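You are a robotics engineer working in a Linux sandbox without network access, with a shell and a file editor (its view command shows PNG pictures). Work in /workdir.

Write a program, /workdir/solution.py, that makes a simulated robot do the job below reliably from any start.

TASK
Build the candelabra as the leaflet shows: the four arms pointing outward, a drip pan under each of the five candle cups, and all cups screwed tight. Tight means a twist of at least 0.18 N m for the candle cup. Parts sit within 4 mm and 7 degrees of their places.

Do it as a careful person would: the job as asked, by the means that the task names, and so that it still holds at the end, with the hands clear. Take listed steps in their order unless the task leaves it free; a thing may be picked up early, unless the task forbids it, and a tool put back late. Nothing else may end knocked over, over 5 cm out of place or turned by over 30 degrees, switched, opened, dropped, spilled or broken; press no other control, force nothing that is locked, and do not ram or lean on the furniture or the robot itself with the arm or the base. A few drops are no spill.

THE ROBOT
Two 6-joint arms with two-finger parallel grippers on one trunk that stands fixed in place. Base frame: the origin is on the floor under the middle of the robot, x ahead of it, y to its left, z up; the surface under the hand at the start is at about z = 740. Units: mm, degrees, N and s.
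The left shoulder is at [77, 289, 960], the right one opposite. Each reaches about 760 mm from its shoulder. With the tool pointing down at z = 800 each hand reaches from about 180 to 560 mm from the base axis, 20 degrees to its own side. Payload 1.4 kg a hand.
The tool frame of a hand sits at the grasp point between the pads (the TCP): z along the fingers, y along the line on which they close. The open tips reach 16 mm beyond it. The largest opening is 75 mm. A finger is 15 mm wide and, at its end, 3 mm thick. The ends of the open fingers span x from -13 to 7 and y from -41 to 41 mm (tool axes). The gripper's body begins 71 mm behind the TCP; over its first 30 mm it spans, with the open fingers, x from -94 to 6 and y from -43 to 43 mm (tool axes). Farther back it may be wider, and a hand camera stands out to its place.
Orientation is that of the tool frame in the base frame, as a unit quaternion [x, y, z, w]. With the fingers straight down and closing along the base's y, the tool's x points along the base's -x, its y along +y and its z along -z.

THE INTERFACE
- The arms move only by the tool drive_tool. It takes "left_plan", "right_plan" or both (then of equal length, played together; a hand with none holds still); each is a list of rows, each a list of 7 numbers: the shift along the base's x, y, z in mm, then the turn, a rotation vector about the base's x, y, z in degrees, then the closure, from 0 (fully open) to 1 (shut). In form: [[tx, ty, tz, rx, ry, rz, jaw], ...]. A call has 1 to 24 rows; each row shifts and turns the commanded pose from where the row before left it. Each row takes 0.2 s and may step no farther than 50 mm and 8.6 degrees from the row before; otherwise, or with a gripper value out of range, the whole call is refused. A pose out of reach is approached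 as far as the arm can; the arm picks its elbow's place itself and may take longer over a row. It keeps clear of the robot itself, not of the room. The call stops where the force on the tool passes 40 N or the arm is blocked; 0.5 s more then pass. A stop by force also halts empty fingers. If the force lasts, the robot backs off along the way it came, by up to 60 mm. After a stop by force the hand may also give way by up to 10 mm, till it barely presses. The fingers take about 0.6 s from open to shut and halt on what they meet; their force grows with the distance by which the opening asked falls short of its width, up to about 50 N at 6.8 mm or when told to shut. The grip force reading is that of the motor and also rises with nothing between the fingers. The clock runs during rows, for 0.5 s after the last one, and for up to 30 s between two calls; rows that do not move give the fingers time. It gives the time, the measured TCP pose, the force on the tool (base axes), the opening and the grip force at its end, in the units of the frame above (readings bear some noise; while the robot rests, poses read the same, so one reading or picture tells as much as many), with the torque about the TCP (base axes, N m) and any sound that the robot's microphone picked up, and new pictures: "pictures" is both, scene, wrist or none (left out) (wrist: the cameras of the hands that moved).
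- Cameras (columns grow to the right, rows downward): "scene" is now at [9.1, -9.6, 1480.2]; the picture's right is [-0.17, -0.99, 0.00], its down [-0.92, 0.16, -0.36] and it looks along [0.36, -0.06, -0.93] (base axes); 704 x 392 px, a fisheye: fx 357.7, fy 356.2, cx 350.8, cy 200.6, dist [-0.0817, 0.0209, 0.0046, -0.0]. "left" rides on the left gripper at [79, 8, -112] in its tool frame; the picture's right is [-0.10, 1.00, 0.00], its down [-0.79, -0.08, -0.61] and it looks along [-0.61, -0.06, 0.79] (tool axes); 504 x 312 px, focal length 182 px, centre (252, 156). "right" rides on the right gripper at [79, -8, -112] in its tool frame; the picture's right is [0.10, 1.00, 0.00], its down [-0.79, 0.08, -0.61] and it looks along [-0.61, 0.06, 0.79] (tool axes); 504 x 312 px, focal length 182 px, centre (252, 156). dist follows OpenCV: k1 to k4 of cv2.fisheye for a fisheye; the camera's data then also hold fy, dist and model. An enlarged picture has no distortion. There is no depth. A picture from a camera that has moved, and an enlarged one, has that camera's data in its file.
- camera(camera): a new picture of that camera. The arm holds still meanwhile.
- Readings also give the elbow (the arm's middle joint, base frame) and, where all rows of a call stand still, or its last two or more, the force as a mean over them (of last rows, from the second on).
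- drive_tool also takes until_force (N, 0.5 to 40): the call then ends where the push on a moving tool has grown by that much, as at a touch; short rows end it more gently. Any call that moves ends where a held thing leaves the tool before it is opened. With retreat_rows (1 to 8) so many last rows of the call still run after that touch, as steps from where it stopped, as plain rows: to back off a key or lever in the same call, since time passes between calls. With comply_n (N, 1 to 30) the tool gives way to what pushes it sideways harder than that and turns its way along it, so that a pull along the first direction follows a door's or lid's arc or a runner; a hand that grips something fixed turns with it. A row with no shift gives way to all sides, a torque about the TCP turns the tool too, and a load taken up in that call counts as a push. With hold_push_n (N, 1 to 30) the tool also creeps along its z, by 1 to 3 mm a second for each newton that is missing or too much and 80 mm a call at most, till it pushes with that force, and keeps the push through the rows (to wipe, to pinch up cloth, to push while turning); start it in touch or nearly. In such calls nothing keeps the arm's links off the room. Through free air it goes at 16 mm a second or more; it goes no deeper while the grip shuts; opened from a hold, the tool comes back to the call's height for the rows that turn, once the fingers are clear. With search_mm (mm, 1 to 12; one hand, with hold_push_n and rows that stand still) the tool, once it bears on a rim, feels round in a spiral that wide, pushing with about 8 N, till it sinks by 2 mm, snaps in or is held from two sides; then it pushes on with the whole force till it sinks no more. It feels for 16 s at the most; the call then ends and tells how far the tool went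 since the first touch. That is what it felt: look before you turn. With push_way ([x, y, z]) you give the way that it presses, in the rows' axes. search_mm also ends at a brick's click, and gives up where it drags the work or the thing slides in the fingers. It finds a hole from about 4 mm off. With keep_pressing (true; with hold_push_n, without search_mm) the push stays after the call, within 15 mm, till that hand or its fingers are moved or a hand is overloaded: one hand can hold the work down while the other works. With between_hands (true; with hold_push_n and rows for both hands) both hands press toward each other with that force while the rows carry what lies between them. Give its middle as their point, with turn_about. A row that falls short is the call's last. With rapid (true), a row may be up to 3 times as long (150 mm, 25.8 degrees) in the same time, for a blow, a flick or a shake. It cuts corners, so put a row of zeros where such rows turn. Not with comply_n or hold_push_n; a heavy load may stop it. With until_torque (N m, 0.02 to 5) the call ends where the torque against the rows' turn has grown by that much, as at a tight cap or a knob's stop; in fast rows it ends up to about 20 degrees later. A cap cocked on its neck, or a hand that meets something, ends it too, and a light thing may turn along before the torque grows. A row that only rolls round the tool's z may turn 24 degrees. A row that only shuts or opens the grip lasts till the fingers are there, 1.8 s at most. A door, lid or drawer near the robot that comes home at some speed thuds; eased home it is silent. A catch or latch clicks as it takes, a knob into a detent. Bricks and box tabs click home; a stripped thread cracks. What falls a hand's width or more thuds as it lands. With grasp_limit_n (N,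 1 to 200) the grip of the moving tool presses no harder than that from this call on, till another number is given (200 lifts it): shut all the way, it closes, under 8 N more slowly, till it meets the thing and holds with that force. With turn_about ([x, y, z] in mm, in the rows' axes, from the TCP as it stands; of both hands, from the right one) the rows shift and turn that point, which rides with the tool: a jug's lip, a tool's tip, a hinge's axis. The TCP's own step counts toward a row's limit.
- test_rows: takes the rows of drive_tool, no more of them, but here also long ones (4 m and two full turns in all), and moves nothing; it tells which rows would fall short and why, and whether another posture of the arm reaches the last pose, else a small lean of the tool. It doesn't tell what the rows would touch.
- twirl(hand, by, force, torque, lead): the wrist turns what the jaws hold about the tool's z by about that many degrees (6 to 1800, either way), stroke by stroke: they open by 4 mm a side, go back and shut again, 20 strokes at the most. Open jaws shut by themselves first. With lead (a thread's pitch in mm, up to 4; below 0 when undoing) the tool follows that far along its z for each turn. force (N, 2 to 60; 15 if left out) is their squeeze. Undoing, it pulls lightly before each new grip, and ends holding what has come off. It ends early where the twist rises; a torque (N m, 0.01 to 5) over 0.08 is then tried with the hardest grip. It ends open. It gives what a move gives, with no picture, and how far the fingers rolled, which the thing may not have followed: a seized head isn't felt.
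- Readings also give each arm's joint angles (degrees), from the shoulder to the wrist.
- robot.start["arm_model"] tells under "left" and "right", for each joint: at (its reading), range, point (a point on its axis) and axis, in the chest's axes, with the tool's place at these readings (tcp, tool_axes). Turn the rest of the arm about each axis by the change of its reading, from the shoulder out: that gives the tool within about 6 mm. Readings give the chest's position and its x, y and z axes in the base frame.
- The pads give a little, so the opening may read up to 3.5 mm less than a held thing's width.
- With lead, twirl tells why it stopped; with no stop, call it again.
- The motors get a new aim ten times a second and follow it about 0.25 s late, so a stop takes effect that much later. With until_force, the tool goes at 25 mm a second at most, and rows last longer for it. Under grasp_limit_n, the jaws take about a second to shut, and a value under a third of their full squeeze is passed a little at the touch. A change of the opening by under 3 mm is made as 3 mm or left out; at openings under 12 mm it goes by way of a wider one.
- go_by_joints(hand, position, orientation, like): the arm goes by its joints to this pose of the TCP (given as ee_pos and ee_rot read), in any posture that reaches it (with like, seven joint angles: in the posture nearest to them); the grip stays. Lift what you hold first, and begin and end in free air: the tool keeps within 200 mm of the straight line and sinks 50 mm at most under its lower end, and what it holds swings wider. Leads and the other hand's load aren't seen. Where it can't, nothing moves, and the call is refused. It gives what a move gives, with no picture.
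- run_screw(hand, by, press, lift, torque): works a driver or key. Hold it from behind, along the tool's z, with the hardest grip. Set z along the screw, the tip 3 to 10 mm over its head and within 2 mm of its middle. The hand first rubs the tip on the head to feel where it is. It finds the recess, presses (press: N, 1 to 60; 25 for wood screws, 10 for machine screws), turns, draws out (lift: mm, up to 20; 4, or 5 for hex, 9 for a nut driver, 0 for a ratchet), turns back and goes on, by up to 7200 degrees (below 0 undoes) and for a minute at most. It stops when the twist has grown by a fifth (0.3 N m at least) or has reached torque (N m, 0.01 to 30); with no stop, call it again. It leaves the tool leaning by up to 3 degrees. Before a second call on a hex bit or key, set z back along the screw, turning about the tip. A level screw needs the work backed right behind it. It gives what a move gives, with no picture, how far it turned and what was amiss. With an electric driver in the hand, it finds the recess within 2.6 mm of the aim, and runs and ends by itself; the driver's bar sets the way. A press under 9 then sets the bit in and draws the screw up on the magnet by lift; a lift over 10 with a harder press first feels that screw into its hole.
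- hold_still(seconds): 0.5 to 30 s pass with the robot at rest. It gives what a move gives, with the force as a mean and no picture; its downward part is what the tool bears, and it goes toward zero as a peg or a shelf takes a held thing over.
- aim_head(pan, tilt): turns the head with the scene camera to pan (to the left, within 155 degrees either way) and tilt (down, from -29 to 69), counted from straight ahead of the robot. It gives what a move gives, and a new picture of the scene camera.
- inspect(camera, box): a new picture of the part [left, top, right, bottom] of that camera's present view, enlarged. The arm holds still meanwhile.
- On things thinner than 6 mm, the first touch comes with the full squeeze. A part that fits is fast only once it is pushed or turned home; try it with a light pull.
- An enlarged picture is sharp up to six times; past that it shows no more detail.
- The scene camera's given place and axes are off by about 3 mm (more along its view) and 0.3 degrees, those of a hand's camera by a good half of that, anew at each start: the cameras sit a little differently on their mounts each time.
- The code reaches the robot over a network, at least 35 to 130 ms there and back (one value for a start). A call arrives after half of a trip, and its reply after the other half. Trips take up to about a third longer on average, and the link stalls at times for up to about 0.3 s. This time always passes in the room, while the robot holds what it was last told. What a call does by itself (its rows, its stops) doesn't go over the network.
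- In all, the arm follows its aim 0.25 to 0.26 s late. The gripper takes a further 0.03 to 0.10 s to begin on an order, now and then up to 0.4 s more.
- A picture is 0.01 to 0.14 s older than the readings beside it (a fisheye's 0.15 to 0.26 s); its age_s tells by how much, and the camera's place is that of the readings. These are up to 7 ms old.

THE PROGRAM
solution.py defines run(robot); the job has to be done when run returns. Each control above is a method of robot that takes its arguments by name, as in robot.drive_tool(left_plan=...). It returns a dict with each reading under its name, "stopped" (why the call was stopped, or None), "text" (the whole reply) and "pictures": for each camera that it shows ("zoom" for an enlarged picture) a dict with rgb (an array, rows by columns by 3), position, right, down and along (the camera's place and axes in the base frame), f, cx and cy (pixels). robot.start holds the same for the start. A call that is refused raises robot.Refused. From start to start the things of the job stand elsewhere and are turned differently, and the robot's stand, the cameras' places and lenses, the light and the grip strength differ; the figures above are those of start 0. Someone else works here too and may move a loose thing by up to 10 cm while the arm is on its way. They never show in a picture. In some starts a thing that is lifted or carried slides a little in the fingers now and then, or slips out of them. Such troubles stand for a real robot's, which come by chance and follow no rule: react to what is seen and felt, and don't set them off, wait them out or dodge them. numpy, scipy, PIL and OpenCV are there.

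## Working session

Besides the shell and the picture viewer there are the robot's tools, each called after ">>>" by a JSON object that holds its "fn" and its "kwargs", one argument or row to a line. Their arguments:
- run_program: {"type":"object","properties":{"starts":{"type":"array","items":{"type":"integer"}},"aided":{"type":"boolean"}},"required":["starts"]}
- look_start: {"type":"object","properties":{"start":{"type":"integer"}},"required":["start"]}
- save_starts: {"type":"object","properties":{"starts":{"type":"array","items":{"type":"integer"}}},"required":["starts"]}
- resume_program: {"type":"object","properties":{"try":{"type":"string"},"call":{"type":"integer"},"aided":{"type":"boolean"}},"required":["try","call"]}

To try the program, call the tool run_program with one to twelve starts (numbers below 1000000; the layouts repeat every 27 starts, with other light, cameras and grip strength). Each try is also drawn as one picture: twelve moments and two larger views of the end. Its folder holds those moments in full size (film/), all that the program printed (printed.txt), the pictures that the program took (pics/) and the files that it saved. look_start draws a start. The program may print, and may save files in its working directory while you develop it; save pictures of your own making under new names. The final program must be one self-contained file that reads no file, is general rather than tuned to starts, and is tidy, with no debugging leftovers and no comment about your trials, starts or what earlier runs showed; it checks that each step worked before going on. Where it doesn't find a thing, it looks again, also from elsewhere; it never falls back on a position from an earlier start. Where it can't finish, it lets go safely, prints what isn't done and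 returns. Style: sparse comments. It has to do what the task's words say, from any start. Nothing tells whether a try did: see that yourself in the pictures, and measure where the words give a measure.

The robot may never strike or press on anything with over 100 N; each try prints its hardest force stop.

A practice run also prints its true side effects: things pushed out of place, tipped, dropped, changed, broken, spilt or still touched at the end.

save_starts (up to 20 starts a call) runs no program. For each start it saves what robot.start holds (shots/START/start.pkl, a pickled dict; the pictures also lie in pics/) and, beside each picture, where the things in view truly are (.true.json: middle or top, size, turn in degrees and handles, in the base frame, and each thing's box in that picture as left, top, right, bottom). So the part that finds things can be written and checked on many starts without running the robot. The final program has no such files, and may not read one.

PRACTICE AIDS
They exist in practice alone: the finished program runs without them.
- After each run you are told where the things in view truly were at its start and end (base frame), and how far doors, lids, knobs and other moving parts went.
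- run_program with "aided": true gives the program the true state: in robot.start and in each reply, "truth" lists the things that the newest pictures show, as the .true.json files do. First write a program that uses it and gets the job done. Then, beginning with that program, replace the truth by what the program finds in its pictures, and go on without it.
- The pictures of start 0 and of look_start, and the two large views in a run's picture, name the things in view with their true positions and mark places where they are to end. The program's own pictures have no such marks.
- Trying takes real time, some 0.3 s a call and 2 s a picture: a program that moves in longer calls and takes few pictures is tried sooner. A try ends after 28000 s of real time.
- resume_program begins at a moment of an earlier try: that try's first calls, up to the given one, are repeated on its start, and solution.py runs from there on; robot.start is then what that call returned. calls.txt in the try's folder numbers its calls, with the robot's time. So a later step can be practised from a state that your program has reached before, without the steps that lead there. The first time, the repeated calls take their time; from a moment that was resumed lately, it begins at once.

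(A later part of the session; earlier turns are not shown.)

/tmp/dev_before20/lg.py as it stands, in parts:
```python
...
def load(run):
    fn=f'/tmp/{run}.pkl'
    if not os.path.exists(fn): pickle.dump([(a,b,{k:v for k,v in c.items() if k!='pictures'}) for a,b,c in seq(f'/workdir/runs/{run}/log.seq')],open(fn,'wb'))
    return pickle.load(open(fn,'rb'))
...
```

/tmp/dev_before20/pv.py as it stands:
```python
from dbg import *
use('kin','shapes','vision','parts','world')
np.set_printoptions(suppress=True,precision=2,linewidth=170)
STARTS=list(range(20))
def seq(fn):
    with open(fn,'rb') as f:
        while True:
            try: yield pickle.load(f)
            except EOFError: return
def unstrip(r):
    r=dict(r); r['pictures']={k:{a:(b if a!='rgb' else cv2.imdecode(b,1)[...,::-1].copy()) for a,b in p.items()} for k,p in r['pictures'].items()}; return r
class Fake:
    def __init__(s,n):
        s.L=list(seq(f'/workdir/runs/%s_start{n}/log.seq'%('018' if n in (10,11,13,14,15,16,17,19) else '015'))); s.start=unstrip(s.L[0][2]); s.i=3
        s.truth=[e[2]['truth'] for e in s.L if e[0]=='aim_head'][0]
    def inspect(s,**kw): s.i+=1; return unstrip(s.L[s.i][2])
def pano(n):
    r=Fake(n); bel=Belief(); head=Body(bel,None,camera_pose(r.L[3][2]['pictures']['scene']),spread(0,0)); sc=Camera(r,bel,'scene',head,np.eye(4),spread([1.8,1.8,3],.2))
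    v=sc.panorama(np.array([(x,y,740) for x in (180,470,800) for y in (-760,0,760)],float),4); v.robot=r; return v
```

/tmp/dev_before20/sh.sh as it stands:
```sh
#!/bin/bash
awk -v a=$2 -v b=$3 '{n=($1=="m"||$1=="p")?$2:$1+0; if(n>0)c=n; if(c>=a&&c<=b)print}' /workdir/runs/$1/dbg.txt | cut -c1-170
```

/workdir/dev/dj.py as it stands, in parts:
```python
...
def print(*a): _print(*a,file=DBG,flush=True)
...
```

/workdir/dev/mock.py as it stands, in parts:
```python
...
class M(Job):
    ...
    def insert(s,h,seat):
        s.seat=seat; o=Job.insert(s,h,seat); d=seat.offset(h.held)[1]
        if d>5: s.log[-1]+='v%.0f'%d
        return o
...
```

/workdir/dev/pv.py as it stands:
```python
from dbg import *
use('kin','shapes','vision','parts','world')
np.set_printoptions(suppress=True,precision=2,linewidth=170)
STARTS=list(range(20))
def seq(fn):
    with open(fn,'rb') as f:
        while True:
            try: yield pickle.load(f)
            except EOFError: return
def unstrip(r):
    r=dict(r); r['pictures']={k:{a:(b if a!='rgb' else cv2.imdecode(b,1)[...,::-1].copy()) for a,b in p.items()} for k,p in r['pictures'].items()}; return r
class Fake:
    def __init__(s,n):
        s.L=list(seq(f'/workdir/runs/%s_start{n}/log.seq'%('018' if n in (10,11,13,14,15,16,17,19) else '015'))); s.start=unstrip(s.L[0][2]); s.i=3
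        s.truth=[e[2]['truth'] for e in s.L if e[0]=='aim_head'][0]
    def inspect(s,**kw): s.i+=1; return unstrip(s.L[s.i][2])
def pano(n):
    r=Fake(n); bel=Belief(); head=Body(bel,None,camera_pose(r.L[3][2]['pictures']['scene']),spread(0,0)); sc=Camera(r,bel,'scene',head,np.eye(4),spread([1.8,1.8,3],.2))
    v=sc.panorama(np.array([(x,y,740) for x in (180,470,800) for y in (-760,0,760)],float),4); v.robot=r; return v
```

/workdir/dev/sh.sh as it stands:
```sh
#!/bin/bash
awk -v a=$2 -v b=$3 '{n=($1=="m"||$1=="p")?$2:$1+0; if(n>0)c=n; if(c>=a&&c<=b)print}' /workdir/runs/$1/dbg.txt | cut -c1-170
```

```bash
cd /workdir/dev; ./sh.sh 020_start1 275 310 | grep -v "^     m"; echo; ./sh.sh 020_start1 1017 1026 | grep -v "^     m"; grep -n "STOP" -A1 ../runs/020_start1/dbg.txt | cut -c1-400
```

```text
     p 275 l 1 [347.8  53.8 861. ] st [ 0.7 -1.2 -1.3] F [-3.5  4.   6.4] T 0.02 w 6.3 el 123 off [-0.24 -0.31 -0.71]
     p 276 l 1 [347.3  53.4 861.2] st [ 0.7 -1.1 -0.8] F [-1.6  3.   4. ] T 0.0 w 6.3 el 123 off [-0.74 -0.75 -0.52]
276 t305   inserted [ 0.08 -0.63  0.28] [-1.6  3.   4. ]
     p 277 l 2 [347.9  52.3 860.6] st [ 0.2  0.1 -0.4] F [ 0.  -0.2  1.9] T -0.02 w 23.4 el 123
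     p 278 l 4 [347.9  51.7 914.9] st [0.2 0.7 0. ] F [-0.5  0.1 -1.1] T 0.0 w 23.4 el 115
280 t307   measure [ 0.56 -0.14  3.63] [ 0.42 -0.37 -0.13] sd [0.37 0.41 0.33] F [-0.5  0.1 -1.1] w 23.4
280 t307 TAKE arm [608. 339. 766.] left lean 20 head -45 cost 7.0 open 23
     travel left [595. 352. 825.]
     p 283 l 51 [592.1 351.7 823.8] st [1.4 0.6 2.3] F [5.  0.  0.2] T 0.02 w 23.4 el 52
     p 285 l 5 [605.3 346.2 784.2] st [-0.5  0.6 -1.5] F [ 1.3 -0.5  0.6] T 0.03 w 23.4 el 50
     p 287 l 5 [606.4 344.  762.2] st [-0.   0.1 -1.3] F [-1.2 -0.2  0.9] T 0.0 w 23.4 el 49
     p 288 l 2 [607.2 343.9 761.7] st [-0.8  0.2 -0.7] F [0.7 0.  1.7] T 0.02 w 6.3 el 48
288 t326   width 6.3 7.2 [0.7 0.  1.7]
     p 289 l 7 [595.6 353.3 820.9] st [ 2.1 -0.1  2.2] F [ 4.3  0.6 -0.1] T 0.02 w 6.3 el 48
290 t328 INSERT arm [392.  12. 839.]
     travel left [419. -18. 916.]
   STOP 291 drive_tool stopped in row 21 (left hand): the force on the tool passed its limit at 40 N (the readings are from after the stop); the commanded pose is now the
     p 291 l 53 [598.3 353.4 934.7] st [0. 0. 0.] F [ 3.2  0.3 -0.1] T 0.02 w 6.3 el 34 off [189.25 360.77  72.37]
291 t333   inserted [409.03  62.48   2.69] [ 3.2  0.3 -0.1]
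291 t333 TROUBLE a move was stopped ['advance', 'mount', 'insert', 'insert', 'travel', 'travel']
   STOP 292 drive_tool stopped in row 6 (left hand): the force on the tool passed its limit at 40 N (the readings are from after the stop); the commanded pose is now the 
     p 292 l 13 [594.4 352.1 932.2] st [0. 0. 0.] F [ 5.   0.2 -0.5] T 0.03 w 6.3 el 34
292 t335 PUT arm
     travel left [463. 359. 817.]
     p 294 l 28 [465.1 359.9 818.4] st [-0.2  0.7 -1.6] F [ 2.1  0.2 -0.3] T -0.03 w 6.3 el 110
     p 296 l 7 [464.5 360.1 770.3] st [-2.3  0.  -3.4] F [-2.9 -0.7 -0.1] T 0.02 w 6.3 el 114
     p 297 l 1 [462.4 359.4 769.3] st [-2.3  0.2 -4.1] F [ 0.8  0.6 -1.5] T 0.02 w 6.3 el 114
     p 298 l 1 [462.1 359.7 767.7] st [-2.  -0.2 -4. ] F [ 0.4  0.1 -0.2] T 0.02 w 6.3 el 115
     p 299 l 1 [461.5 358.8 765.5] st [-1.2  0.5 -3.6] F [ 0.4 -0.1 -0.2] T -0.04 w 6.3 el 115
     p 300 l 1 [462.2 359.2 764. ] st [-1.4  0.4 -3.6] F [-1.7 -0.6 -0.3] T 0.04 w 6.3 el 115
     p 301 l 1 [462.7 359.7 762.7] st [-1.7 -0.  -4.1] F [-0.1 -0.1 -0.1] T 0.01 w 6.3 el 115
     p 302 l 1 [462.7 359.5 762.4] st [-1.8 -0.  -5.4] F [-0.1  0.3  5.4] T 0.02 w 6.3 el 115
     p 303 l 1 [462.6 359.4 761.9] st [-1.8  0.1 -6.7] F [-2.7 -0.2  6.4] T 0.02 w 6.3 el 115
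     p 304 l 1 [462.6 359.7 762.4] st [-2.3 -0.2 -5.5] F [ 0.  -1.2  5.5] T 0.02 w 6.3 el 115
     p 305 l 2 [462.8 359.6 761.7] st [-2.5 -0.1 -5. ] F [-0.8 -1.1  0.6] T -0.01 w 23.4 el 115
     p 306 l 4 [462.9 359.8 810.1] st [-2.6 -0.2 -3.3] F [ 0.2 -0.2  0. ] T 0.0 w 23.4 el 112
     post right [-141. -388.  410.]
     p 308 r 12 [ 239.4 -369.8 1148.2] st [ 0.6 -1.   0.9] F [-0.4  0.9 -1. ] T -0.03 w 74.9 el 95
     post left [-141.  352.  410.]
     p 309 l 17 [ 240.8  367.9 1150.7] st [-2.5  2.1 -4.6] F [ 0.3  0.  -0.3] T 0.0 w 74.9 el 94

     p 1017 l 12 [326.4  82.  912.5] st [-3.3  0.9 -2.7] F [-0.5  0.8  0.4] T -0.02 w 40.9 el 100
     p 1018 l 4 [320.9  83.  957.3] st [-2.3  0.9 -2.3] F [-1.   0.7 -0.5] T -0.02 w 40.9 el 93
1020 t1314   measure [0.02 0.29 0.26] [-0.01  0.01  0.29] sd [0.3  0.34 0.24] F [-1.   0.7 -0.5] w 40.9
1020 t1314 TAKE cup [ 269. -237.  756.] left lean 30 head -70 cost 6.1 open 45
     travel left [ 261. -214.  837.]
     post right [ 106. -291.  295.]
     p 1021 r 5 [ 486.5 -273.9 1033.9] st [2.5 1.3 1.4] F [-1.5 -0.7 -1.2] T 0.01 w 74.9 el 62
     p 1023 l 63 [ 269.2 -179.  1018.2] st [0. 0. 0.] F [-0.8  2.  -1.1] T 0.01 w 44.8 el 25
1023 t1325   width 44.8 29 [-0.8  2.  -1.1]
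1023 t1325 TROUBLE a move was stopped ['advance', 'mount', 'pick', 'take', 'take', 'travel', 'travel']
     post left [-141.  352.  410.]
     p 1025 l 46 [ 239.9  370.4 1148.3] st [ 0.1 -0.8  1.7] F [-0.5  0.3  1.2] T 0.0 w 74.9 el 93
     post right [-141. -388.  410.]
     p 1026 r 19 [ 241.7 -367.9 1150.7] st [ 1.5 -0.5  0.3] F [0.  0.9 0.8] T 0.03 w 74.9 el 94
422:   STOP 291 drive_tool stopped in row 21 (left hand): the force on the tool passed its limit at 40 N (the readings are from after the stop); the commanded pose is now the me
423-     p 291 l 53 [598.3 353.4 934.7] st [0. 0. 0.] F [ 3.2  0.3 -0.1] T 0.02 w 6.3 el 34 off [189.25 360.77  72.37]
--
426:   STOP 292 drive_tool stopped in row 6 (left hand): the force on the tool passed its limit at 40 N (the readings are from after the stop); the commanded pose is now the mea
427-     p 292 l 13 [594.4 352.1 932.2] st [0. 0. 0.] F [ 5.   0.2 -0.5] T 0.03 w 6.3 el 34
```

View /workdir/runs/020_start10/film.png

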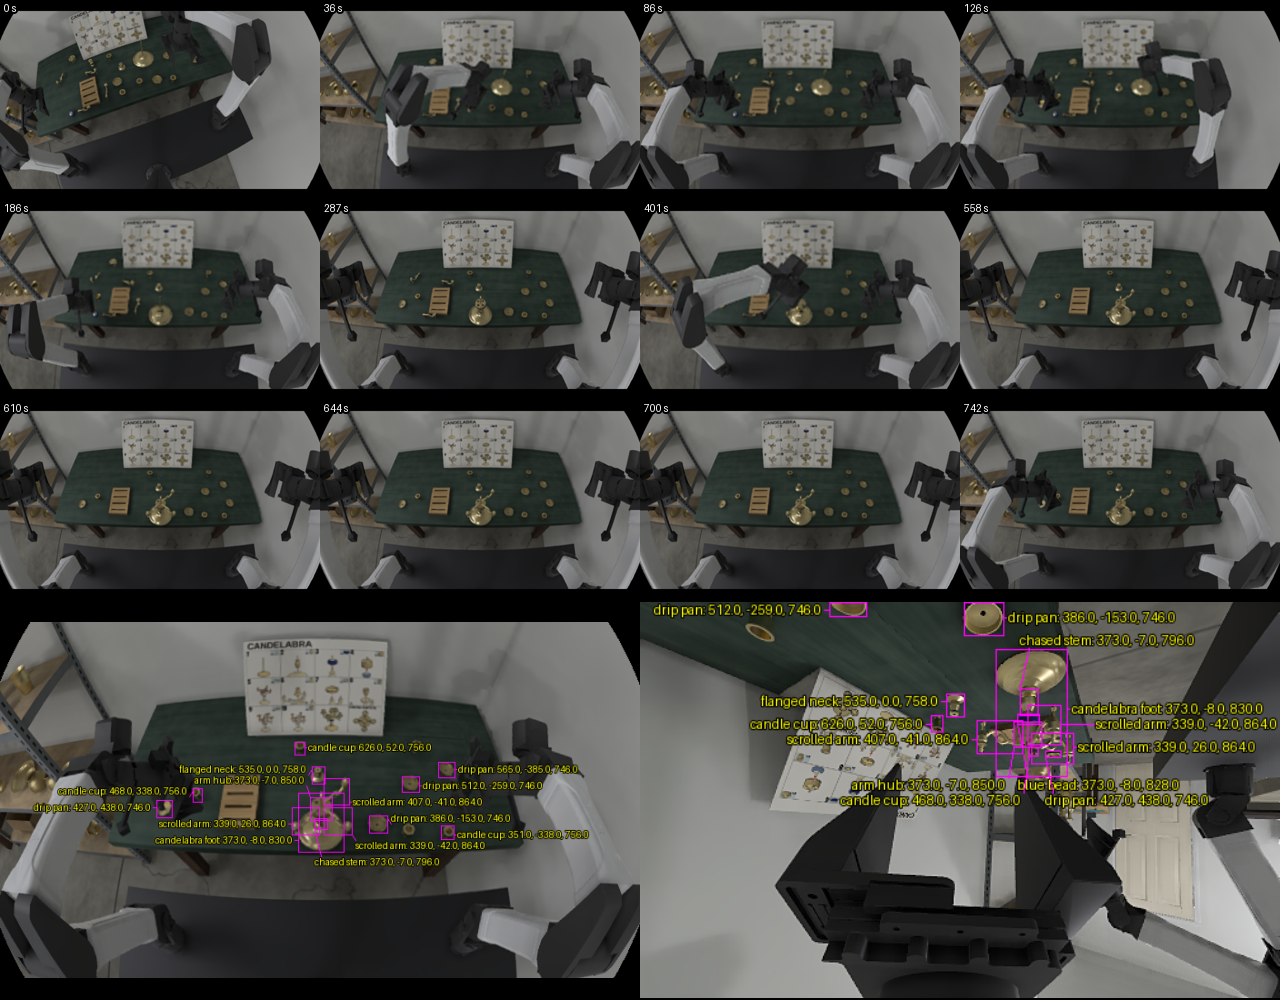

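```bash
cd /workdir/dev; sed -n '289,295p' ../runs/020_start1/calls.txt | cut -c1-400; cat ld.py lg.py; cat rec.py
```

```text
289 328.1 s drive_tool
290 328.2 s inspect
291 333.0 s drive_tool
292 334.6 s drive_tool
293 340.3 s drive_tool
294 341.7 s drive_tool
295 341.7 s inspect
import pickle,cv2,numpy as np,sys
sys.path.insert(0,'/workdir')
from mont import mont
def load(run): return pickle.load(open(f'/workdir/runs/{run}/log.pkl','rb'))
def pics(run):
    out=[]
    for i,(n,k,r) in enumerate(load(run)):
        for c,p in r['pictures'].items():
            p=dict(p); p['rgb']=cv2.imdecode(p['rgb'],1)[...,::-1].copy(); p['call']=i; p['cam']=k.get('camera',c); p['zoom']=c=='zoom'; out.append(p)
    return out
from pv import *
def load(run):
    fn=f'/tmp/{run}.pkl'
    if not os.path.exists(fn): pickle.dump([(a,b,{k:v for k,v in c.items() if k!='pictures'}) for a,b,c in seq(f'/workdir/runs/{run}/log.seq')],open(fn,'wb'))
    return pickle.load(open(fn,'rb'))
if __name__=='__main__':
    L=load(sys.argv[1])
    for i in range(int(sys.argv[2]),int(sys.argv[3])+1):
        n,kw,r=L[i]
        if n=='drive_tool':
            s='left' if 'left_plan' in kw else 'right'; P=np.array(kw[s+'_plan'])
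            print(i,s[0],len(P),P.sum(0)[:6].round(1),r[s+'_ee_pos'],np.array(r[s+'_joint angles'])[JOINTS],r[s+'_ft_force'],r[s+'_gripper_width'],r['stopped'] or '',{k:v for k,v in r.items() if not k.startswith(('left','right','chest','head','clock','text','truth','stopped'))} or '')
        else: print(i,n,kw)


import pickle, time, json, builtins
TM=[]; T0=time.time(); REPLAY=None
def seq(fn):
    with open(fn,'rb') as f:
        while True:
            try: yield pickle.load(f)
            except EOFError: return
def strip(r):
    r=dict(r); r['pictures']={k:{a:(b if a!='rgb' else cv2.imencode('.png',b[...,::-1])[1]) for a,b in p.items()} for k,p in (r.get('pictures') or {}).items()}; return r
def unstrip(r):
    r=dict(r); r['pictures']={k:{a:(b if a!='rgb' else cv2.imdecode(b,1)[...,::-1].copy()) for a,b in p.items()} for k,p in r['pictures'].items()}; return r
class Rec:
    def __init__(s,robot):
        s.r=robot; s.Refused=robot.Refused; s.n=0; s.clock=0; s.f=open('log.seq','wb'); s.left=0; s.start=robot.start
        if REPLAY: s.old=seq('/workdir/runs/%s/log.seq'%REPLAY[0]); s.left=REPLAY[1]; s.start=unstrip(next(s.old)[2])
        pickle.dump(('start',{},strip(s.start)),s.f)
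    def __getattr__(s,name):
        def g(**kw):
            t0=time.time(); c0=s.clock
            if s.n<s.left:
                e=next(s.old); r=unstrip(e[2]); assert e[0]==name,(s.n,name,e[0])
            else: r=getattr(s.r,name)(**kw); TM.append((name,time.time()-t0,r.get('clock',c0)-c0))
            s.n+=1; s.clock=r.get('clock',s.clock); s.last=r; pickle.dump((name,kw,strip(r)),s.f); s.f.flush()
            if r.get('stopped'): print('   STOP',s.n,name,r['stopped'][:150])
            if 'heard' in r: print('   HEARD',s.n,r['heard'])
            return r
        return g
def dump():
    print('real %.0f cpu %.0f'%(time.time()-T0,time.process_time()),{n:(sum(a==n for a,_,_ in TM),round(sum(b for a,b,_ in TM if a==n)),round(sum(c for a,_,c in TM if a==n))) for n in {a for a,_,_ in TM}})
np.set_printoptions(suppress=True,precision=2,linewidth=170)
def draw(view,group,others=(),im=None,k=1.0,col=(0,0,255)):
    if im is None: im=cv2.resize(view.rgb[...,::-1],None,fx=k,fy=k,interpolation=cv2.INTER_CUBIC)
    p,d,l=view.edges(group,others)
    for a,b in zip(view.project(p-d*l[:,None]*.25),view.project(p+d*l[:,None]*.25)):
        cv2.line(im,tuple(int(v) for v in ((a+.5)*k-.5)*16),tuple(int(v) for v in ((b+.5)*k-.5)*16),col,1,cv2.LINE_AA,4)
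    return im
```

```bash
cd /workdir/dev; cat > /tmp/tx.py <<'E'
import sys; sys.path.insert(0,'/workdir/dev')
from lg import *
L=load(sys.argv[1])
for i in map(int,sys.argv[2:]):
    n,kw,r=L[i]
    print(i,n,r['text'][:700].replace('\n',' | '))
    if n=='drive_tool':
        s='left' if 'left_plan' in kw else 'right'; P=np.array(kw[s+'_plan']); print(P.round(1)[:24])
E
python3 /tmp/tx.py 020_start10 229 230 | cut -c1-900; python3 /tmp/tx.py 020_start1 291 292 1023| cut -c1-900
```

```text
229 drive_tool clock: 277.1 | left_ee_pos: [386.2, 119.3, 896.7] | left_ee_rot: [0.108, 0.987, -0.005, 0.119] | left_ft_force: [-1.2, 0.6, -1.9] | left_torque: [-0.01, -0.01, 0.0] | left_gripper_width: 0.0 | left_grip_force: 41.2 | left_joint angles: [29.2, 21.5, 0.0, 97.1, 48.6, 94.8, 16.2] | left_elbow: [162.0, 243.0, 1206.0] | right_ee_pos: [465.0, -248.9, 988.3] | right_ee_rot: [-0.576, 0.709, 0.237, 0.331] | right_ft_force: [-0.7, -0.7, 0.3] | right_torque: [0.0, 0.02, 0.02] | right_gripper_width: 75.0 | right_grip_force: 0.0 | right_joint angles: [-5.9, 21.0, 0.0, 83.1, 65.7, 42.8, -79.7] | right_elbow: [174.1, -311.9, 1207.1] | left joints allow a turn about the tool's z of: [140.0, -100.0] | chest position: [0.1, -0.1, 960.1] | chest a
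[[ -5.6   2.8   4.5   0.3   0.2   0.1   1. ]
 [  0.9  -0.5  22.2   0.   -0.    0.    1. ]
 [ -0.6   0.3  22.6  -0.   -0.   -0.    1. ]
 [  0.9  -0.5  22.3   0.    0.    0.    1. ]
 [ -0.6   0.3  22.6  -0.    0.    0.    1. ]
 [  0.9  -0.5  14.9   0.    0.   -0.    1. ]
 [  0.1  -0.1  15.    0.    0.    0.    1. ]
 [ -0.6   0.3  15.1   0.    0.   -0.    1. ]
 [  1.   -0.5  15.1  -0.   -0.    0.    1. ]
 [  0.1  -0.1  15.   -0.   -0.    0.    1. ]
 [ -0.7   0.4  14.9  -0.   -0.   -0.    1. ]
 [  1.8 -13.9   1.5  -0.    0.1  -3.6   1. ]
 [  1.1 -14.1   1.1  -0.    0.1  -3.6   1. ]
 [  0.4 -14.2   0.7  -0.    0.   -3.6   1. ]
 [ -0.4 -14.2   0.4  -0.1   0.   -3.6   1. ]
 [ -1.1 -14.2  -0.   -0.1   0.   -3.6   1. ]
 [ -1.9 -14.2  -0.4  -0.1  -0.   -3.6   1. ]
 [ -1.3  -7.1  -0.4  -0.   -0.   -1.8   1. ]
 [ -1.3  -7.1  -0.4  -0.   -0.   -1.8   1. ]
 [ -1.1  -4.7  -0.4  -0.   -0.   -1.2   1. ]
 [ -1.1  -4.7  -0.4  -0.   -0.   -1.2   1. ]
 [ -1.1  -4.7  -0.4  -0.   -0.   -1.2   1. ]
 [ -1.4  -4.6  -0.5  -0.   -0.   -1.2   1. ]
 [ -1.4  -4.6  -0.5  -0.   -0.   -1.2   1. ]]
230 drive_tool clock: 281.4 | left_ee_pos: [239.1, 368.9, 1146.6] | left_ee_rot: [-0.139, 0.918, 0.063, 0.365] | left_ft_force: [0.5, 0.7, -1.7] | left_torque: [0.03, 0.01, -0.01] | left_gripper_width: 75.0 | left_grip_force: 0.0 | left_joint angles: [-22.6, -33.7, 0.0, 94.6, 75.7, 87.1, -4.2] | left_elbow: [-57.0, 250.9, 1179.7] | right_ee_pos: [465.2, -249.0, 988.5] | right_ee_rot: [-0.576, 0.709, 0.237, 0.331] | right_ft_force: [0.1, 0.4, -0.3] | right_torque: [-0.01, 0.01, -0.03] | right_gripper_width: 75.0 | right_grip_force: 0.1 | right_joint angles: [-5.9, 21.0, 0.0, 83.0, 65.8, 42.8, -79.7] | right_elbow: [174.1, -312.1, 1205.9] | left joints allow a turn about the tool's z of: [130.0, -140.0] | chest position: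 [0.1, -0.1, 960.1] | che
[[  5.8  17.9  19.4  -0.8  -1.3   1.7   1. ]
 [  3.8  18.1  18.7  -0.8  -1.4   1.7   1. ]
 [  2.   18.4  18.3  -0.7  -1.5   1.7   1. ]
 [  0.   18.6  17.8  -0.6  -1.5   1.7   1. ]
 [ -1.9  18.5  17.3  -0.5  -1.6   1.7   1. ]
 [ -3.7  18.2  16.7  -0.4  -1.6   1.7   1. ]
 [ -5.5  17.8  16.1  -0.2  -1.7   1.7   0. ]
 [ -7.3  17.1  15.5  -0.1  -1.7   1.7   0. ]
 [ -8.9  16.3  14.8   0.   -1.7   1.7   0. ]
 [-10.4  15.3  14.    0.1  -1.7   1.7   0. ]
 [-11.9  14.2  13.2   0.2  -1.7   1.7   0. ]
 [-13.1  12.9  12.4   0.4  -1.7   1.7   0. ]
 [-14.3  11.6  11.6   0.5  -1.7   1.7   0. ]
 [-15.2  10.1  10.7   0.6  -1.6   1.7   0. ]
 [-16.    8.5   9.8   0.7  -1.6   1.7   0. ]
 [-16.6   6.9   8.9   0.8  -1.6   1.7   0. ]
 [-17.1   5.3   7.9   1.   -1.5   1.7   0. ]
 [-17.3   3.6   7.    1.1  -1.5   1.7   0. ]]
291 drive_tool clock: 333.0 | left_ee_pos: [616.5, 341.4, 953.9] | left_ee_rot: [0.404, 0.878, -0.004, 0.256] | left_ft_force: [3.2, 0.3, -0.1] | left_torque: [-0.01, -0.07, 0.02] | left_gripper_width: 6.3 | left_grip_force: 59.8 | left_joint angles: [-5.1, 53.7, 0.0, 34.3, 65.9, 75.4, -51.2] | left_elbow: [291.9, 321.1, 1116.0] | right_ee_pos: [209.7, -238.4, 1033.7] | right_ee_rot: [-0.324, 0.86, 0.126, 0.374] | right_ft_force: [0.2, -0.2, -0.6] | right_torque: [0.0, -0.01, 0.0] | right_gripper_width: 74.9 | right_grip_force: 0.0 | right_joint angles: [4.1, -53.3, 0.0, 129.0, 63.7, 65.3, -28.0] | right_elbow: [-131.0, -314.0, 1118.0] | left joints allow a turn about the tool's z of: [60.0, -10.0] | chest position: [0.1, 0.1, 960.1] | chest a
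[[  0.9   0.1   0.6   0.    0.2  -0.    1. ]
 [  0.9   0.1   0.6   0.    0.2  -0.    1. ]
 [  0.9   0.1   0.6   0.    0.2  -0.    1. ]
 [  0.7  -0.    0.5   0.    0.2  -0.    1. ]
 [  0.7  -0.    0.5   0.    0.2  -0.    1. ]
 [  0.7  -0.    0.5   0.    0.2  -0.    1. ]
 [  0.5  -0.1   0.4   0.    0.2  -0.    1. ]
 [  0.5  -0.1   0.4   0.    0.2  -0.    1. ]
 [  0.5  -0.1   0.4   0.    0.2  -0.    1. ]
 [ -3.8  -0.2  11.3   0.    0.    0.    1. ]
 [ -3.8  -0.2  11.3   0.    0.    0.    1. ]
 [ -4.4  -0.3  11.1   0.    0.    0.    1. ]
 [ -4.4  -0.3  11.1   0.    0.    0.    1. ]
 [ -7.6  -0.5  22.6   0.    0.    0.    1. ]
 [ -8.7  -0.6  22.3   0.    0.    0.    1. ]
 [ -2.3  -0.1   7.6   0.    0.    0.    1. ]
 [ -2.3  -0.1   7.6   0.    0.    0.    1. ]
 [ -2.7  -0.2   7.5   0.    0.    0.    1. ]
 [ -2.7  -0.2   7.5   0.    0.    0.    1. ]
 [ -3.1  -0.2   7.4   0.    0.    0.    1. ]
 [ -3.1  -0.2   7.4   0.    0.    0.    1. ]
 [  0.3 -14.    0.2   0.    0.1  -0.    1. ]
 [  0.3 -14.    0.2   0.    0.1  -0.    1. ]
 [ -0.4 -14.    0.2  -0.    0.   -0.    1. ]]
292 drive_tool clock: 334.6 | left_ee_pos: [612.8, 340.3, 950.7] | left_ee_rot: [0.405, 0.88, -0.008, 0.248] | left_ft_force: [5.0, 0.2, -0.5] | left_torque: [0.03, 0.02, 0.03] | left_gripper_width: 6.3 | left_grip_force: 60.3 | left_joint angles: [-5.1, 53.8, 0.0, 34.5, 66.7, 75.4, -51.2] | left_elbow: [291.9, 321.1, 1116.0] | right_ee_pos: [209.5, -238.1, 1033.6] | right_ee_rot: [-0.324, 0.86, 0.126, 0.373] | right_ft_force: [0.8, -0.5, -0.1] | right_torque: [-0.05, 0.03, 0.0] | right_gripper_width: 74.9 | right_grip_force: 0.0 | right_joint angles: [4.2, -53.3, 0.0, 129.0, 63.7, 65.4, -27.8] | right_elbow: [-131.0, -314.0, 1118.0] | left joints allow a turn about the tool's z of: [60.0, -10.0] | chest position: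 [0.1, 0.1, 960.1] | chest axe
[[ 0.   0.   1.5 -0.   0.   0.   1. ]
 [ 0.   0.   1.5 -0.   0.   0.   1. ]
 [ 0.   0.   1.5 -0.   0.   0.   1. ]
 [ 0.   0.   1.5 -0.   0.   0.   1. ]
 [ 0.   0.   1.5 -0.   0.   0.   1. ]
 [ 0.   0.   1.5 -0.   0.   0.   1. ]
 [ 0.   0.   1.5 -0.   0.   0.   1. ]
 [ 0.   0.   1.5 -0.   0.   0.   1. ]
 [ 0.   0.   1.5 -0.   0.   0.   1. ]
 [ 0.   0.   1.5 -0.   0.   0.   1. ]
 [ 0.   0.   1.5 -0.   0.   0.   1. ]
 [ 0.   0.   1.5 -0.   0.   0.   1. ]
 [ 0.   0.   1.5 -0.   0.   0.   1. ]]
1023 drive_tool clock: 1324.8 | left_ee_pos: [249.2, -212.8, 1042.3] | left_ee_rot: [0.558, 0.767, -0.176, 0.264] | left_ft_force: [-0.8, 2.0, -1.1] | left_torque: [-0.03, -0.03, 0.01] | left_gripper_width: 44.8 | left_grip_force: 0.1 | left_joint angles: [69.9, 48.8, 0.0, 24.9, 69.3, 90.1, -2.2] | left_elbow: [135.0, 95.0, 1134.1] | left hand out of reach, approached as far as the arm can: row 12 (row 12: the arm would meet the other arm; short by 8.0 mm and 0.0 degrees) | right_ee_pos: [493.7, -280.4, 1034.1] | right_ee_rot: [-0.538, 0.745, 0.216, 0.329] | right_ft_force: [-0.9, 0.9, -1.2] | right_torque: [0.04, -0.05, 0.0] | right_gripper_width: 74.9 | right_grip_force: 0.0 | right_joint angles: [-9.0, 28.2, 0.0, 61.7, 78.0, 44.9, -75.
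[[ -4.1  -7.    0.1  -0.4  -0.5  -1.5   0.4]
 [ -4.1  -7.    0.1  -0.4  -0.5  -1.5   0.4]
 [ -4.6  -6.9   0.1  -0.4  -0.5  -1.5   0.4]
 [ -4.6  -6.9   0.1  -0.4  -0.5  -1.5   0.4]
 [ -4.6  -6.9   0.1  -0.4  -0.5  -1.5   0.4]
 [ -5.1  -6.6   0.1  -0.4  -0.5  -1.5   0.4]
 [ -5.1  -6.6   0.1  -0.4  -0.5  -1.5   0.4]
 [ -5.1  -6.6   0.1  -0.4  -0.5  -1.5   0.4]
 [ -5.5  -6.3   0.1  -0.4  -0.5  -1.5   0.4]
 [ -5.5  -6.3   0.1  -0.4  -0.5  -1.5   0.4]
 [ -5.5  -6.3   0.1  -0.4  -0.5  -1.5   0.4]
 [  5.7 -15.9 -22.3  -0.    0.   -0.    0.4]
 [  5.3 -14.7 -23.2  -0.    0.   -0.    0.4]
 [  0.7  -2.   -4.9  -0.    0.   -0.    0.4]
 [  0.7  -2.   -4.9  -0.    0.   -0.    0.4]
 [  0.7  -2.   -4.9  -0.    0.   -0.    0.4]
 [  0.6  -1.7  -5.   -0.    0.   -0.    0.4]
 [  0.6  -1.7  -5.   -0.    0.   -0.    0.4]
 [  0.6  -1.7  -5.   -0.    0.   -0.    0.4]
 [  0.5  -1.4  -5.1  -0.    0.   -0.    0.4]
 [  0.5  -1.4  -5.1  -0.    0.   -0.    0.4]
 [  0.5  -1.4  -5.1  -0.    0.   -0.    0.4]
 [  0.1  -0.3  -3.7   0.    0.    0.    0.4]
 [  0.1  -0.3  -3.7   0.    0.    0.    0.4]]
```

```bash
cd /workdir/dev; ./sh.sh 020_start5 640 647 | grep -v "^     m"; ./sh.sh 020_start5 858 877 | grep -v "^     m" | cut -c1-200; python3 /tmp/tx.py 020_start5 644 862 874 | grep drive_tool | cut -c1-700; grep site ../runs/020_start5/dbg.txt
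```

```text
640 t777 INSERT arm [381.  45. 839.]
     travel left [408.  22. 918.]
     p 642 l 48 [407.8  22.  918.2] st [  0.   -0.6 -14.7] F [ 1.8 -0.9 -0.6] T 0.03 w 6.5 el 70 off [ 9.86 -8.26 54.46]
     post right [-178. -254.  295.]
   STOP 644 drive_tool stopped in row 11 (right hand): the arm was blocked (forearm on something outside); the commanded pose is now the measured one
     p 644 r 11 [ 209.3 -201.5 1028.4] st [0. 0. 0.] F [ 4.  -4.   0.4] T -0.04 w 74.9 el 130
644 t791   inserted [13.24 54.25  0.75] [ 1.8 -0.9 -0.6]
644 t791 TROUBLE a move was stopped ['advance', 'mount', 'insert', 'insert', 'watch', 'park', 'retire', 'retire']
     p 645 l 2 [406.8  21.8 937.4] st [  1.   -0.4 -13.9] F [-1.3  0.5 -1.6] T -0.01 w 6.5 el 65
645 t792 PUT arm
     travel left [379. 223. 820.]
     p 646 l 24 [380.6 222.9 821.2] st [ -1.   -0.8 -15. ] F [1.4 0.4 0. ] T -0.02 w 6.5 el 120
     p 858 l 2 [368.1  54.6 926. ] st [  0.7   0.5 -16.5] F [-0.2 -0.3  0.6] T -0.02 w 64.2 el 88
     p 859 l 3 [368.4  54.1 969.1] st [  0.5   1.1 -16.4] F [-1.5  1.4 -0.3] T 0.0 w 64.2 el 79
861 t1028   measure [0.62 0.67 0.12] [0.62 0.04 0.67] sd [0.23 0.25 0.21] F [-1.5  1.4 -0.3] w 64.2
861 t1028 TAKE cup [ 310. -113.  757.] left lean 15 head -60 cost 3.6 open 45
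     travel left [ 304. -101.  837.]
     post right [-178. -254.  295.]
   STOP 862 drive_tool stopped in row 11 (right hand): the arm was blocked (forearm on something outside); the commanded pose is now the measured one
     p 862 r 11 [ 211.6 -199.3 1026.3] st [0. 0. 0.] F [ 3.8 -3.4 -0.1] T 0.0 w 74.9 el 131
862 t1034   width 64.2 29 [-1.5  1.4 -0.3]
862 t1034 TROUBLE a move was stopped ['advance', 'mount', 'pick', 'take', 'take', 'travel', 'travel', 'park', 'retire', 'retire']
     post left [-131.  319.  410.]
     p 863 l 19 [ 242.5  370.6 1149.7] st [ -1.5   1.7 -16. ] F [ 0.5 -0.6  0.8] T 0.0 w 74.9 el 93
     post right [-131. -421.  410.]
     p 864 r 15 [ 239.6 -370.4 1150.4] st [ 0.4  0.2 -0.9] F [ 1.3  1.1 -1.5] T -0.02 w 74.9 el 94
873 t1043 stock [('rack', 295, 412, 749, 1.0), ('cup', 220, 59, 757, 1.0), ('cup', 469, -257, 756, 1.0), ('cup', 310, -113, 757, 1.0), ('cup', 389, -319, 756, 1.0), ('cup
873 t1043 TAKE cup [ 310. -113.  757.] left lean 15 head -40 cost 4.0 open 45
     travel left [ 300. -104.  837.]
     post right [-178. -254.  295.]
   STOP 874 drive_tool stopped in row 16 (right hand): the arm was blocked (forearm on something outside); the commanded pose is now the measured one
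     p 874 r 16 [ 202.5 -217.3 1042.1] st [0. 0. 0.] F [ 4.5 -6.5 -0.6] T -0.03 w 74.9 el 128
874 t1054   width 74.9 29 [ 0.5 -0.6  0.8]
874 t1054 TROUBLE a move was stopped ['advance', 'mount', 'pick', 'take', 'take', 'travel', 'travel', 'park', 'retire', 'retire']
     post right [-131. -421.  410.]
     p 875 r 14 [ 238.7 -370.4 1150. ] st [ 1.4  0.4 -0.1] F [0.4 1.5 1. ] T 0.02 w 74.9 el 95
644 drive_tool clock: 791.2 | left_ee_pos: [410.5, 17.0, 921.5] | left_ee_rot: [0.348, 0.927, -0.075, 0.12] | left_ft_force: [0.1, -0.5, -0.3] | left_torque: [0.01, 0.01, -0.02] | left_gripper_width: 6.5 | left_grip_force: 52.8 | left_joint angles: [37.7, 36.1, 0.0, 69.8, 58.5, 85.8, -2.9] | left_elbow: [199.0, 193.0, 1173.1] | right_ee_pos: [211.8, -201.0, 1031.3] | right_ee_rot: [-0.316, 0.864, 0.144, 0.365] | right_ft_force: [4.0, -4.0, 0.4] | right_torque: [-0.01, -0.02, -0.04] | right_gripper_width: 74.9 | right_grip_force: 0.1 | right_joint angles: [24.4, -51.7, 0.0, 130.4, 56.3, 77.6, -10.7] | right_elbow: [-109.8, -376.8, 1124.0] | right joints allow a turn about the tool's z of: [16
862 drive_tool clock: 1033.9 | left_ee_pos: [372.8, 49.5, 973.3] | left_ee_rot: [0.354, 0.923, -0.077, 0.129] | left_ft_force: [-0.6, 0.1, -0.8] | left_torque: [0.01, 0.02, 0.0] | left_gripper_width: 64.2 | left_grip_force: 0.2 | left_joint angles: [37.3, 22.6, 0.0, 78.4, 62.2, 85.7, -3.9] | left_elbow: [157.0, 226.0, 1203.9] | right_ee_pos: [214.1, -198.9, 1028.2] | right_ee_rot: [-0.317, 0.863, 0.145, 0.366] | right_ft_force: [3.8, -3.4, -0.1] | right_torque: [-0.03, 0.02, 0.0] | right_gripper_width: 74.9 | right_grip_force: 0.2 | right_joint angles: [24.7, -51.4, 0.0, 131.2, 55.2, 77.7, -10.5] | right_elbow: [-109.0, -377.9, 1125.1] | right joints allow a turn about the tool's z of: [150.
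874 drive_tool clock: 1053.6 | left_ee_pos: [250.3, 370.9, 1155.4] | left_ee_rot: [-0.135, 0.91, 0.047, 0.388] | left_ft_force: [0.5, 0.2, -0.2] | left_torque: [0.02, -0.01, -0.01] | left_gripper_width: 74.9 | left_grip_force: 0.1 | left_joint angles: [-25.1, -32.6, 0.0, 93.3, 73.7, 83.0, -5.3] | left_elbow: [-50.9, 248.0, 1182.1] | right_ee_pos: [205.3, -216.5, 1044.6] | right_ee_rot: [-0.261, 0.877, 0.127, 0.382] | right_ft_force: [4.5, -6.5, -0.6] | right_torque: [0.05, -0.02, -0.03] | right_gripper_width: 74.9 | right_grip_force: 0.1 | right_joint angles: [22.6, -54.8, 0.0, 128.1, 59.9, 81.0, -6.5] | right_elbow: [-120.9, -375.0, 1112.2] | right joints allow a turn about the tool's z of:
29 t27 site [360.  30. 740.] [array([-0.2,  0.2,  0.3,  0.7,  1.6, -0.5]), array([ 1. , -0.1,  0.3, -0. ,  1.4,  0.5])]
```

View /workdir/runs/020_start5/film.png

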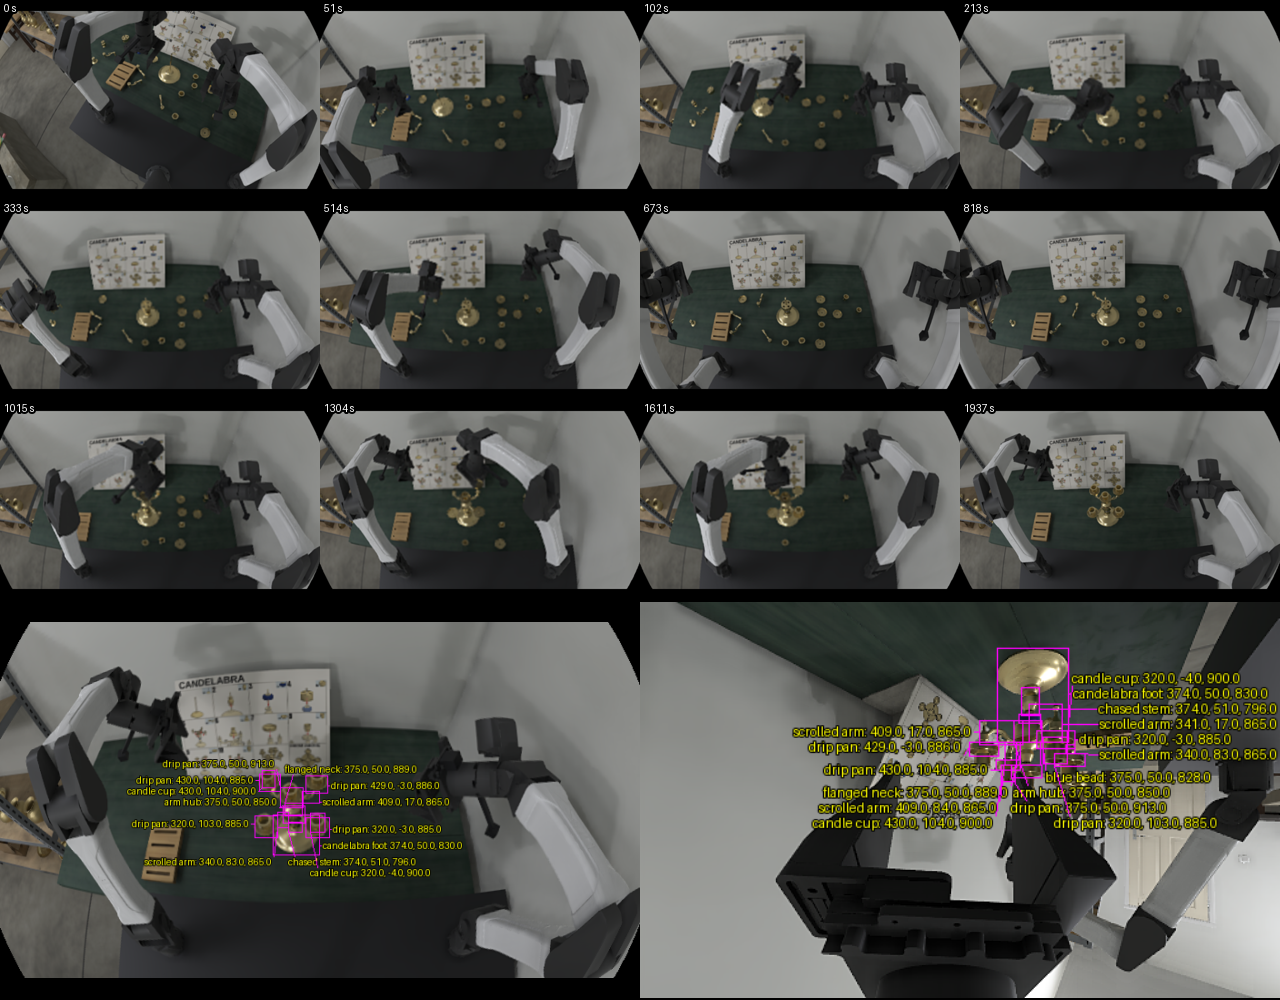

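```bash
cd /workdir/dev; cat mock.py; cat t.py; cat pv.py; ls /workdir/shots | head -30; ls /workdir/shots/0; ls /workdir/runs | sed 's/_start.*//' | uniq -c
```

```text
from pv import *
import builtins
use('hand','finder','plans','bench','job')
D=pickle.load(open('sight.pkl','rb'))
def furn(n):
    fn=f'/tmp/furn{n}.pkl'
    if not os.path.exists(fn):
        v=pano(n); pickle.dump((Finder(v).furniture(),v.robot.start),open(fn,'wb'))
    return pickle.load(open(fn,'rb'))
class Robot:
    class Refused(Exception): pass
    def __init__(s,start):
        s.start=start; s.r={k:v for k,v in start.items() if k!='pictures'}; s.clock=0; s.n=0; s.cmd={}
    def drive_tool(s,rapid=False,**kw):
        side='left' if 'left_plan' in kw else 'right'; h=s.job.hands[side=='right']; c=s.cmd.get(side,h.read); J=s.job; s.n+=1; s.clock+=.5
        pts=np.vstack([J.obstacles(h.held),apply(J.other(h).pose,SHELL)]); g=99; rm=99; stopped=None; w=h.width
        for row in kw[side+'_plan']:
            k=3 if rapid else 1; assert np.linalg.norm(row[:3])<=50*k and np.linalg.norm(row[3:6])<=8.6*k,row
            t=c=s.cmd[side]=pose(rot(np.radians(row[3:6]))@c[:3,:3],c[:3,3]+row[:3]); s.clock+=.2
            w=75*(1-row[6]) or s.width
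            if h.held and h.held.kind!='foot':
                p=t@h.held.local; floor=TABLE
                if J.seat and np.linalg.norm(J.seat.pose[:2,3]-p[:2,3])<3: floor=J.seat.pose[2,3]+CUP_REST*(J.seat.kind=='cup')
                low=apply(p,h.held.shape.cloud)[:,2].min() if floor==TABLE else p[2,3]
                if low<floor: t=raised(t,floor-low)
            if (row[6]<1 or h.held) and clearance(t,pts,w,w,20)<g: g=clearance(t,pts,w,w,20); gt=t,w
            q=h.chain.solve(t); rm=min(rm,np.nan_to_num(np.minimum(q-h.chain.range[:,0],h.chain.range[:,1]-q),nan=-99).min())
        if g<1 or rm<-1: print('    !! gap %.1f room %.0f'%(g,rm),side,gt[0][:3,3].round(),min([(clearance(gt[0],p,gt[1],gt[1]),k) for k,p in [('hand',apply(J.other(h).pose,SHELL)),('fix',J.fixtures)]+[(u.kind,u.cloud) for u in J.things if u is not h.held]])[1],'from',h.pose[:3,3].round(),'to',t[:3,3].round(),'other',J.other(h).pose[:3,3].round(),J.log[-1:],[f.name for f in traceback.extract_stack()[-6:-2]])
        if rm==-99: q=h.q
        Q=np.zeros(7); Q[JOINTS]=q
        s.r.update({side+'_ee_pos':t[:3,3],side+'_ee_rot':Rot.from_matrix(t[:3,:3]).as_quat(),side+'_joint angles':Q,side+'_gripper_width':w,side+'_torque':[0,0,.3*(w<35)],side+'_ft_force':[0,0,3*(t-c)[2,3]],'stopped':stopped,'text':''})
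        return dict(s.r)
    def hold_still(s,seconds): s.clock+=seconds; return dict(s.r)
import traceback
class M(Job):
    seat=None; troubles=0
    def rematch(s,*a): pass
    def calibrate(s,h): pass
    def picture(s,*a): return None
    def see(s,*a,**k): return True
    see_work=see
    def survey(s):
        for hand in s.hands: s.retire(hand,hand.home)
        if s.table is None:
            s.table,s.leaflet=s.furn; s.fixtures=np.vstack([PLATFORM,s.leaflet,walls(s.table)])
            s.things=[Thing(s.belief,k,t,ON_TABLE) for k,t in s.layout]
    def recover(s):
        print('    RECOVER',s.err); 
        s.troubles+=1
        if s.troubles>2: raise KeyError('mock')
        Job.recover(s)
    def persist(s,step,*a):
        def f(*a):
            try: return step(*a)
            except Failed as e: s.err=(str(e),[f.name for f in traceback.extract_tb(e.__traceback__)][1:]); raise
        return Job.persist(s,f,*a)
    def take(s,t,p):
        s.robot.width=p.width; s.seat=None
        s.log.append('%s%s%.0f/%.0f%s'%(t.kind,p.hand.side[0].upper(),np.degrees(np.arccos(-p.tool[2,2])),p.cost,'*' if p.opening-p.width<12 else '')); Job.take(s,t,p)
    def put_down(s,h,g): t=h.held; Job.put_down(s,h,g); s.log[-1]+='>'+'_'*int(t.pose[2,2]<.9)
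    def insert(s,h,seat):
        s.seat=seat; o=Job.insert(s,h,seat); d=seat.offset(h.held)[1]
        if d>5: s.log[-1]+='v%.0f'%d
        return o
    def stroke(s,c):
        h,T=Job.stroke(s,c); s.robot.width=29; s.log.append('(%s %.0f %.0f)'%(h.side[0],np.degrees(np.arccos(-T[0][2,2])),gap_between(T[0],T[1])[1]*(len(T)-1))); return h,T
def trial(n,layout=None,cls=M):
    f,start=furn(n); r=Robot(start); j=cls(r); r.job=j; j.furn=f; j.layout=layout or D[n]; j.log=[]; t0=time.time()
    try: j.build(); ok='ok'
    except (Failed,KeyError) as e: ok='FAILED '+str(e)
    print(n,ok,'site',j.site[:2].round(),'%ds robot %d calls %ds cpu'%(r.clock,r.n,time.time()-t0),' '.join(j.log),flush=True); return j
if __name__=='__main__':
    for n in map(int,sys.argv[1:]) if len(sys.argv)>1 else STARTS: trial(n)
from pv import *
use('finder')
K={'candelabra foot':'foot','chased stem':'stem','blue bead':'bead','arm hub':'hub','flanged neck':'neck','scrolled arm':'arm','drip pan':'pan','candle cup':'cup'}
for n in map(int,sys.argv[1:]) if len(sys.argv)>1 else STARTS:
    v=pano(n); t0=time.time(); F=Finder(v); table,leaf=F.furniture(); F.prepare(table,leaf); S=F.search([])
    c={k:sum(s.kind==k for s in S) for k in COUNTS}
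    bad=[]
    for t in v.robot.truth:
        d=[np.linalg.norm(apply(s.pose,SHAPES[s.kind].middle)[:2]-t['centre'][:2]) for s in S if s.kind==K[t['name']]]
        if not d or min(d)>14: bad.append((K[t['name']],t['centre'],round(min(d+[999]))))
    print(n,'%.1fs'%(time.time()-t0),{k:a for k,a in c.items() if a!=COUNTS[k]},bad,[(s.kind,round(float(s.rank),2),round(float(s.pose[2,2]),2)) for s in S if s.rank<.6 or s.pose[2,2]<.995],table[:,:2].min(0).round(),table[:,:2].max(0).round(),leaf[[0,-25],:2].round().tolist())
    im=None
    for s in S: im=draw(v,[(SHAPES[s.kind],s.pose)],im=im)
    for u in v.project(leaf).astype(int): cv2.circle(im,tuple(u),1,(255,0,0),-1)
    cv2.polylines(im,[v.project(table).astype(np.int32)],True,(0,255,255)); cv2.imwrite(f'/tmp/f{n}.jpg',im)
from dbg import *
use('kin','shapes','vision','parts','world')
np.set_printoptions(suppress=True,precision=2,linewidth=170)
STARTS=list(range(20))
def seq(fn):
    with open(fn,'rb') as f:
        while True:
            try: yield pickle.load(f)
            except EOFError: return
def unstrip(r):
    r=dict(r); r['pictures']={k:{a:(b if a!='rgb' else cv2.imdecode(b,1)[...,::-1].copy()) for a,b in p.items()} for k,p in r['pictures'].items()}; return r
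class Fake:
    def __init__(s,n):
        s.L=list(seq(f'/workdir/runs/%s_start{n}/log.seq'%('018' if n in (10,11,13,14,15,16,17,19) else '015'))); s.start=unstrip(s.L[0][2]); s.i=3
        s.truth=[e[2]['truth'] for e in s.L if e[0]=='aim_head'][0]
    def inspect(s,**kw): s.i+=1; return unstrip(s.L[s.i][2])
def pano(n):
    r=Fake(n); bel=Belief(); head=Body(bel,None,camera_pose(r.L[3][2]['pictures']['scene']),spread(0,0)); sc=Camera(r,bel,'scene',head,np.eye(4),spread([1.8,1.8,3],.2))
    v=sc.panorama(np.array([(x,y,740) for x in (180,470,800) for y in (-760,0,760)],float),4); v.robot=r; return v
0
1
10
11
12
13
14
15
16
17
18
19
2
3
4
5
6
7
8
9
pics
start.pkl
      1 002
      1 003
      5 004
      1 005
      1 006
      1 007
      1 008
      1 009
      1 010
      4 011
      1 012
      1 013
      1 014
     12 015
      4 016
      1 017
      8 018
     12 019
      8 020
```

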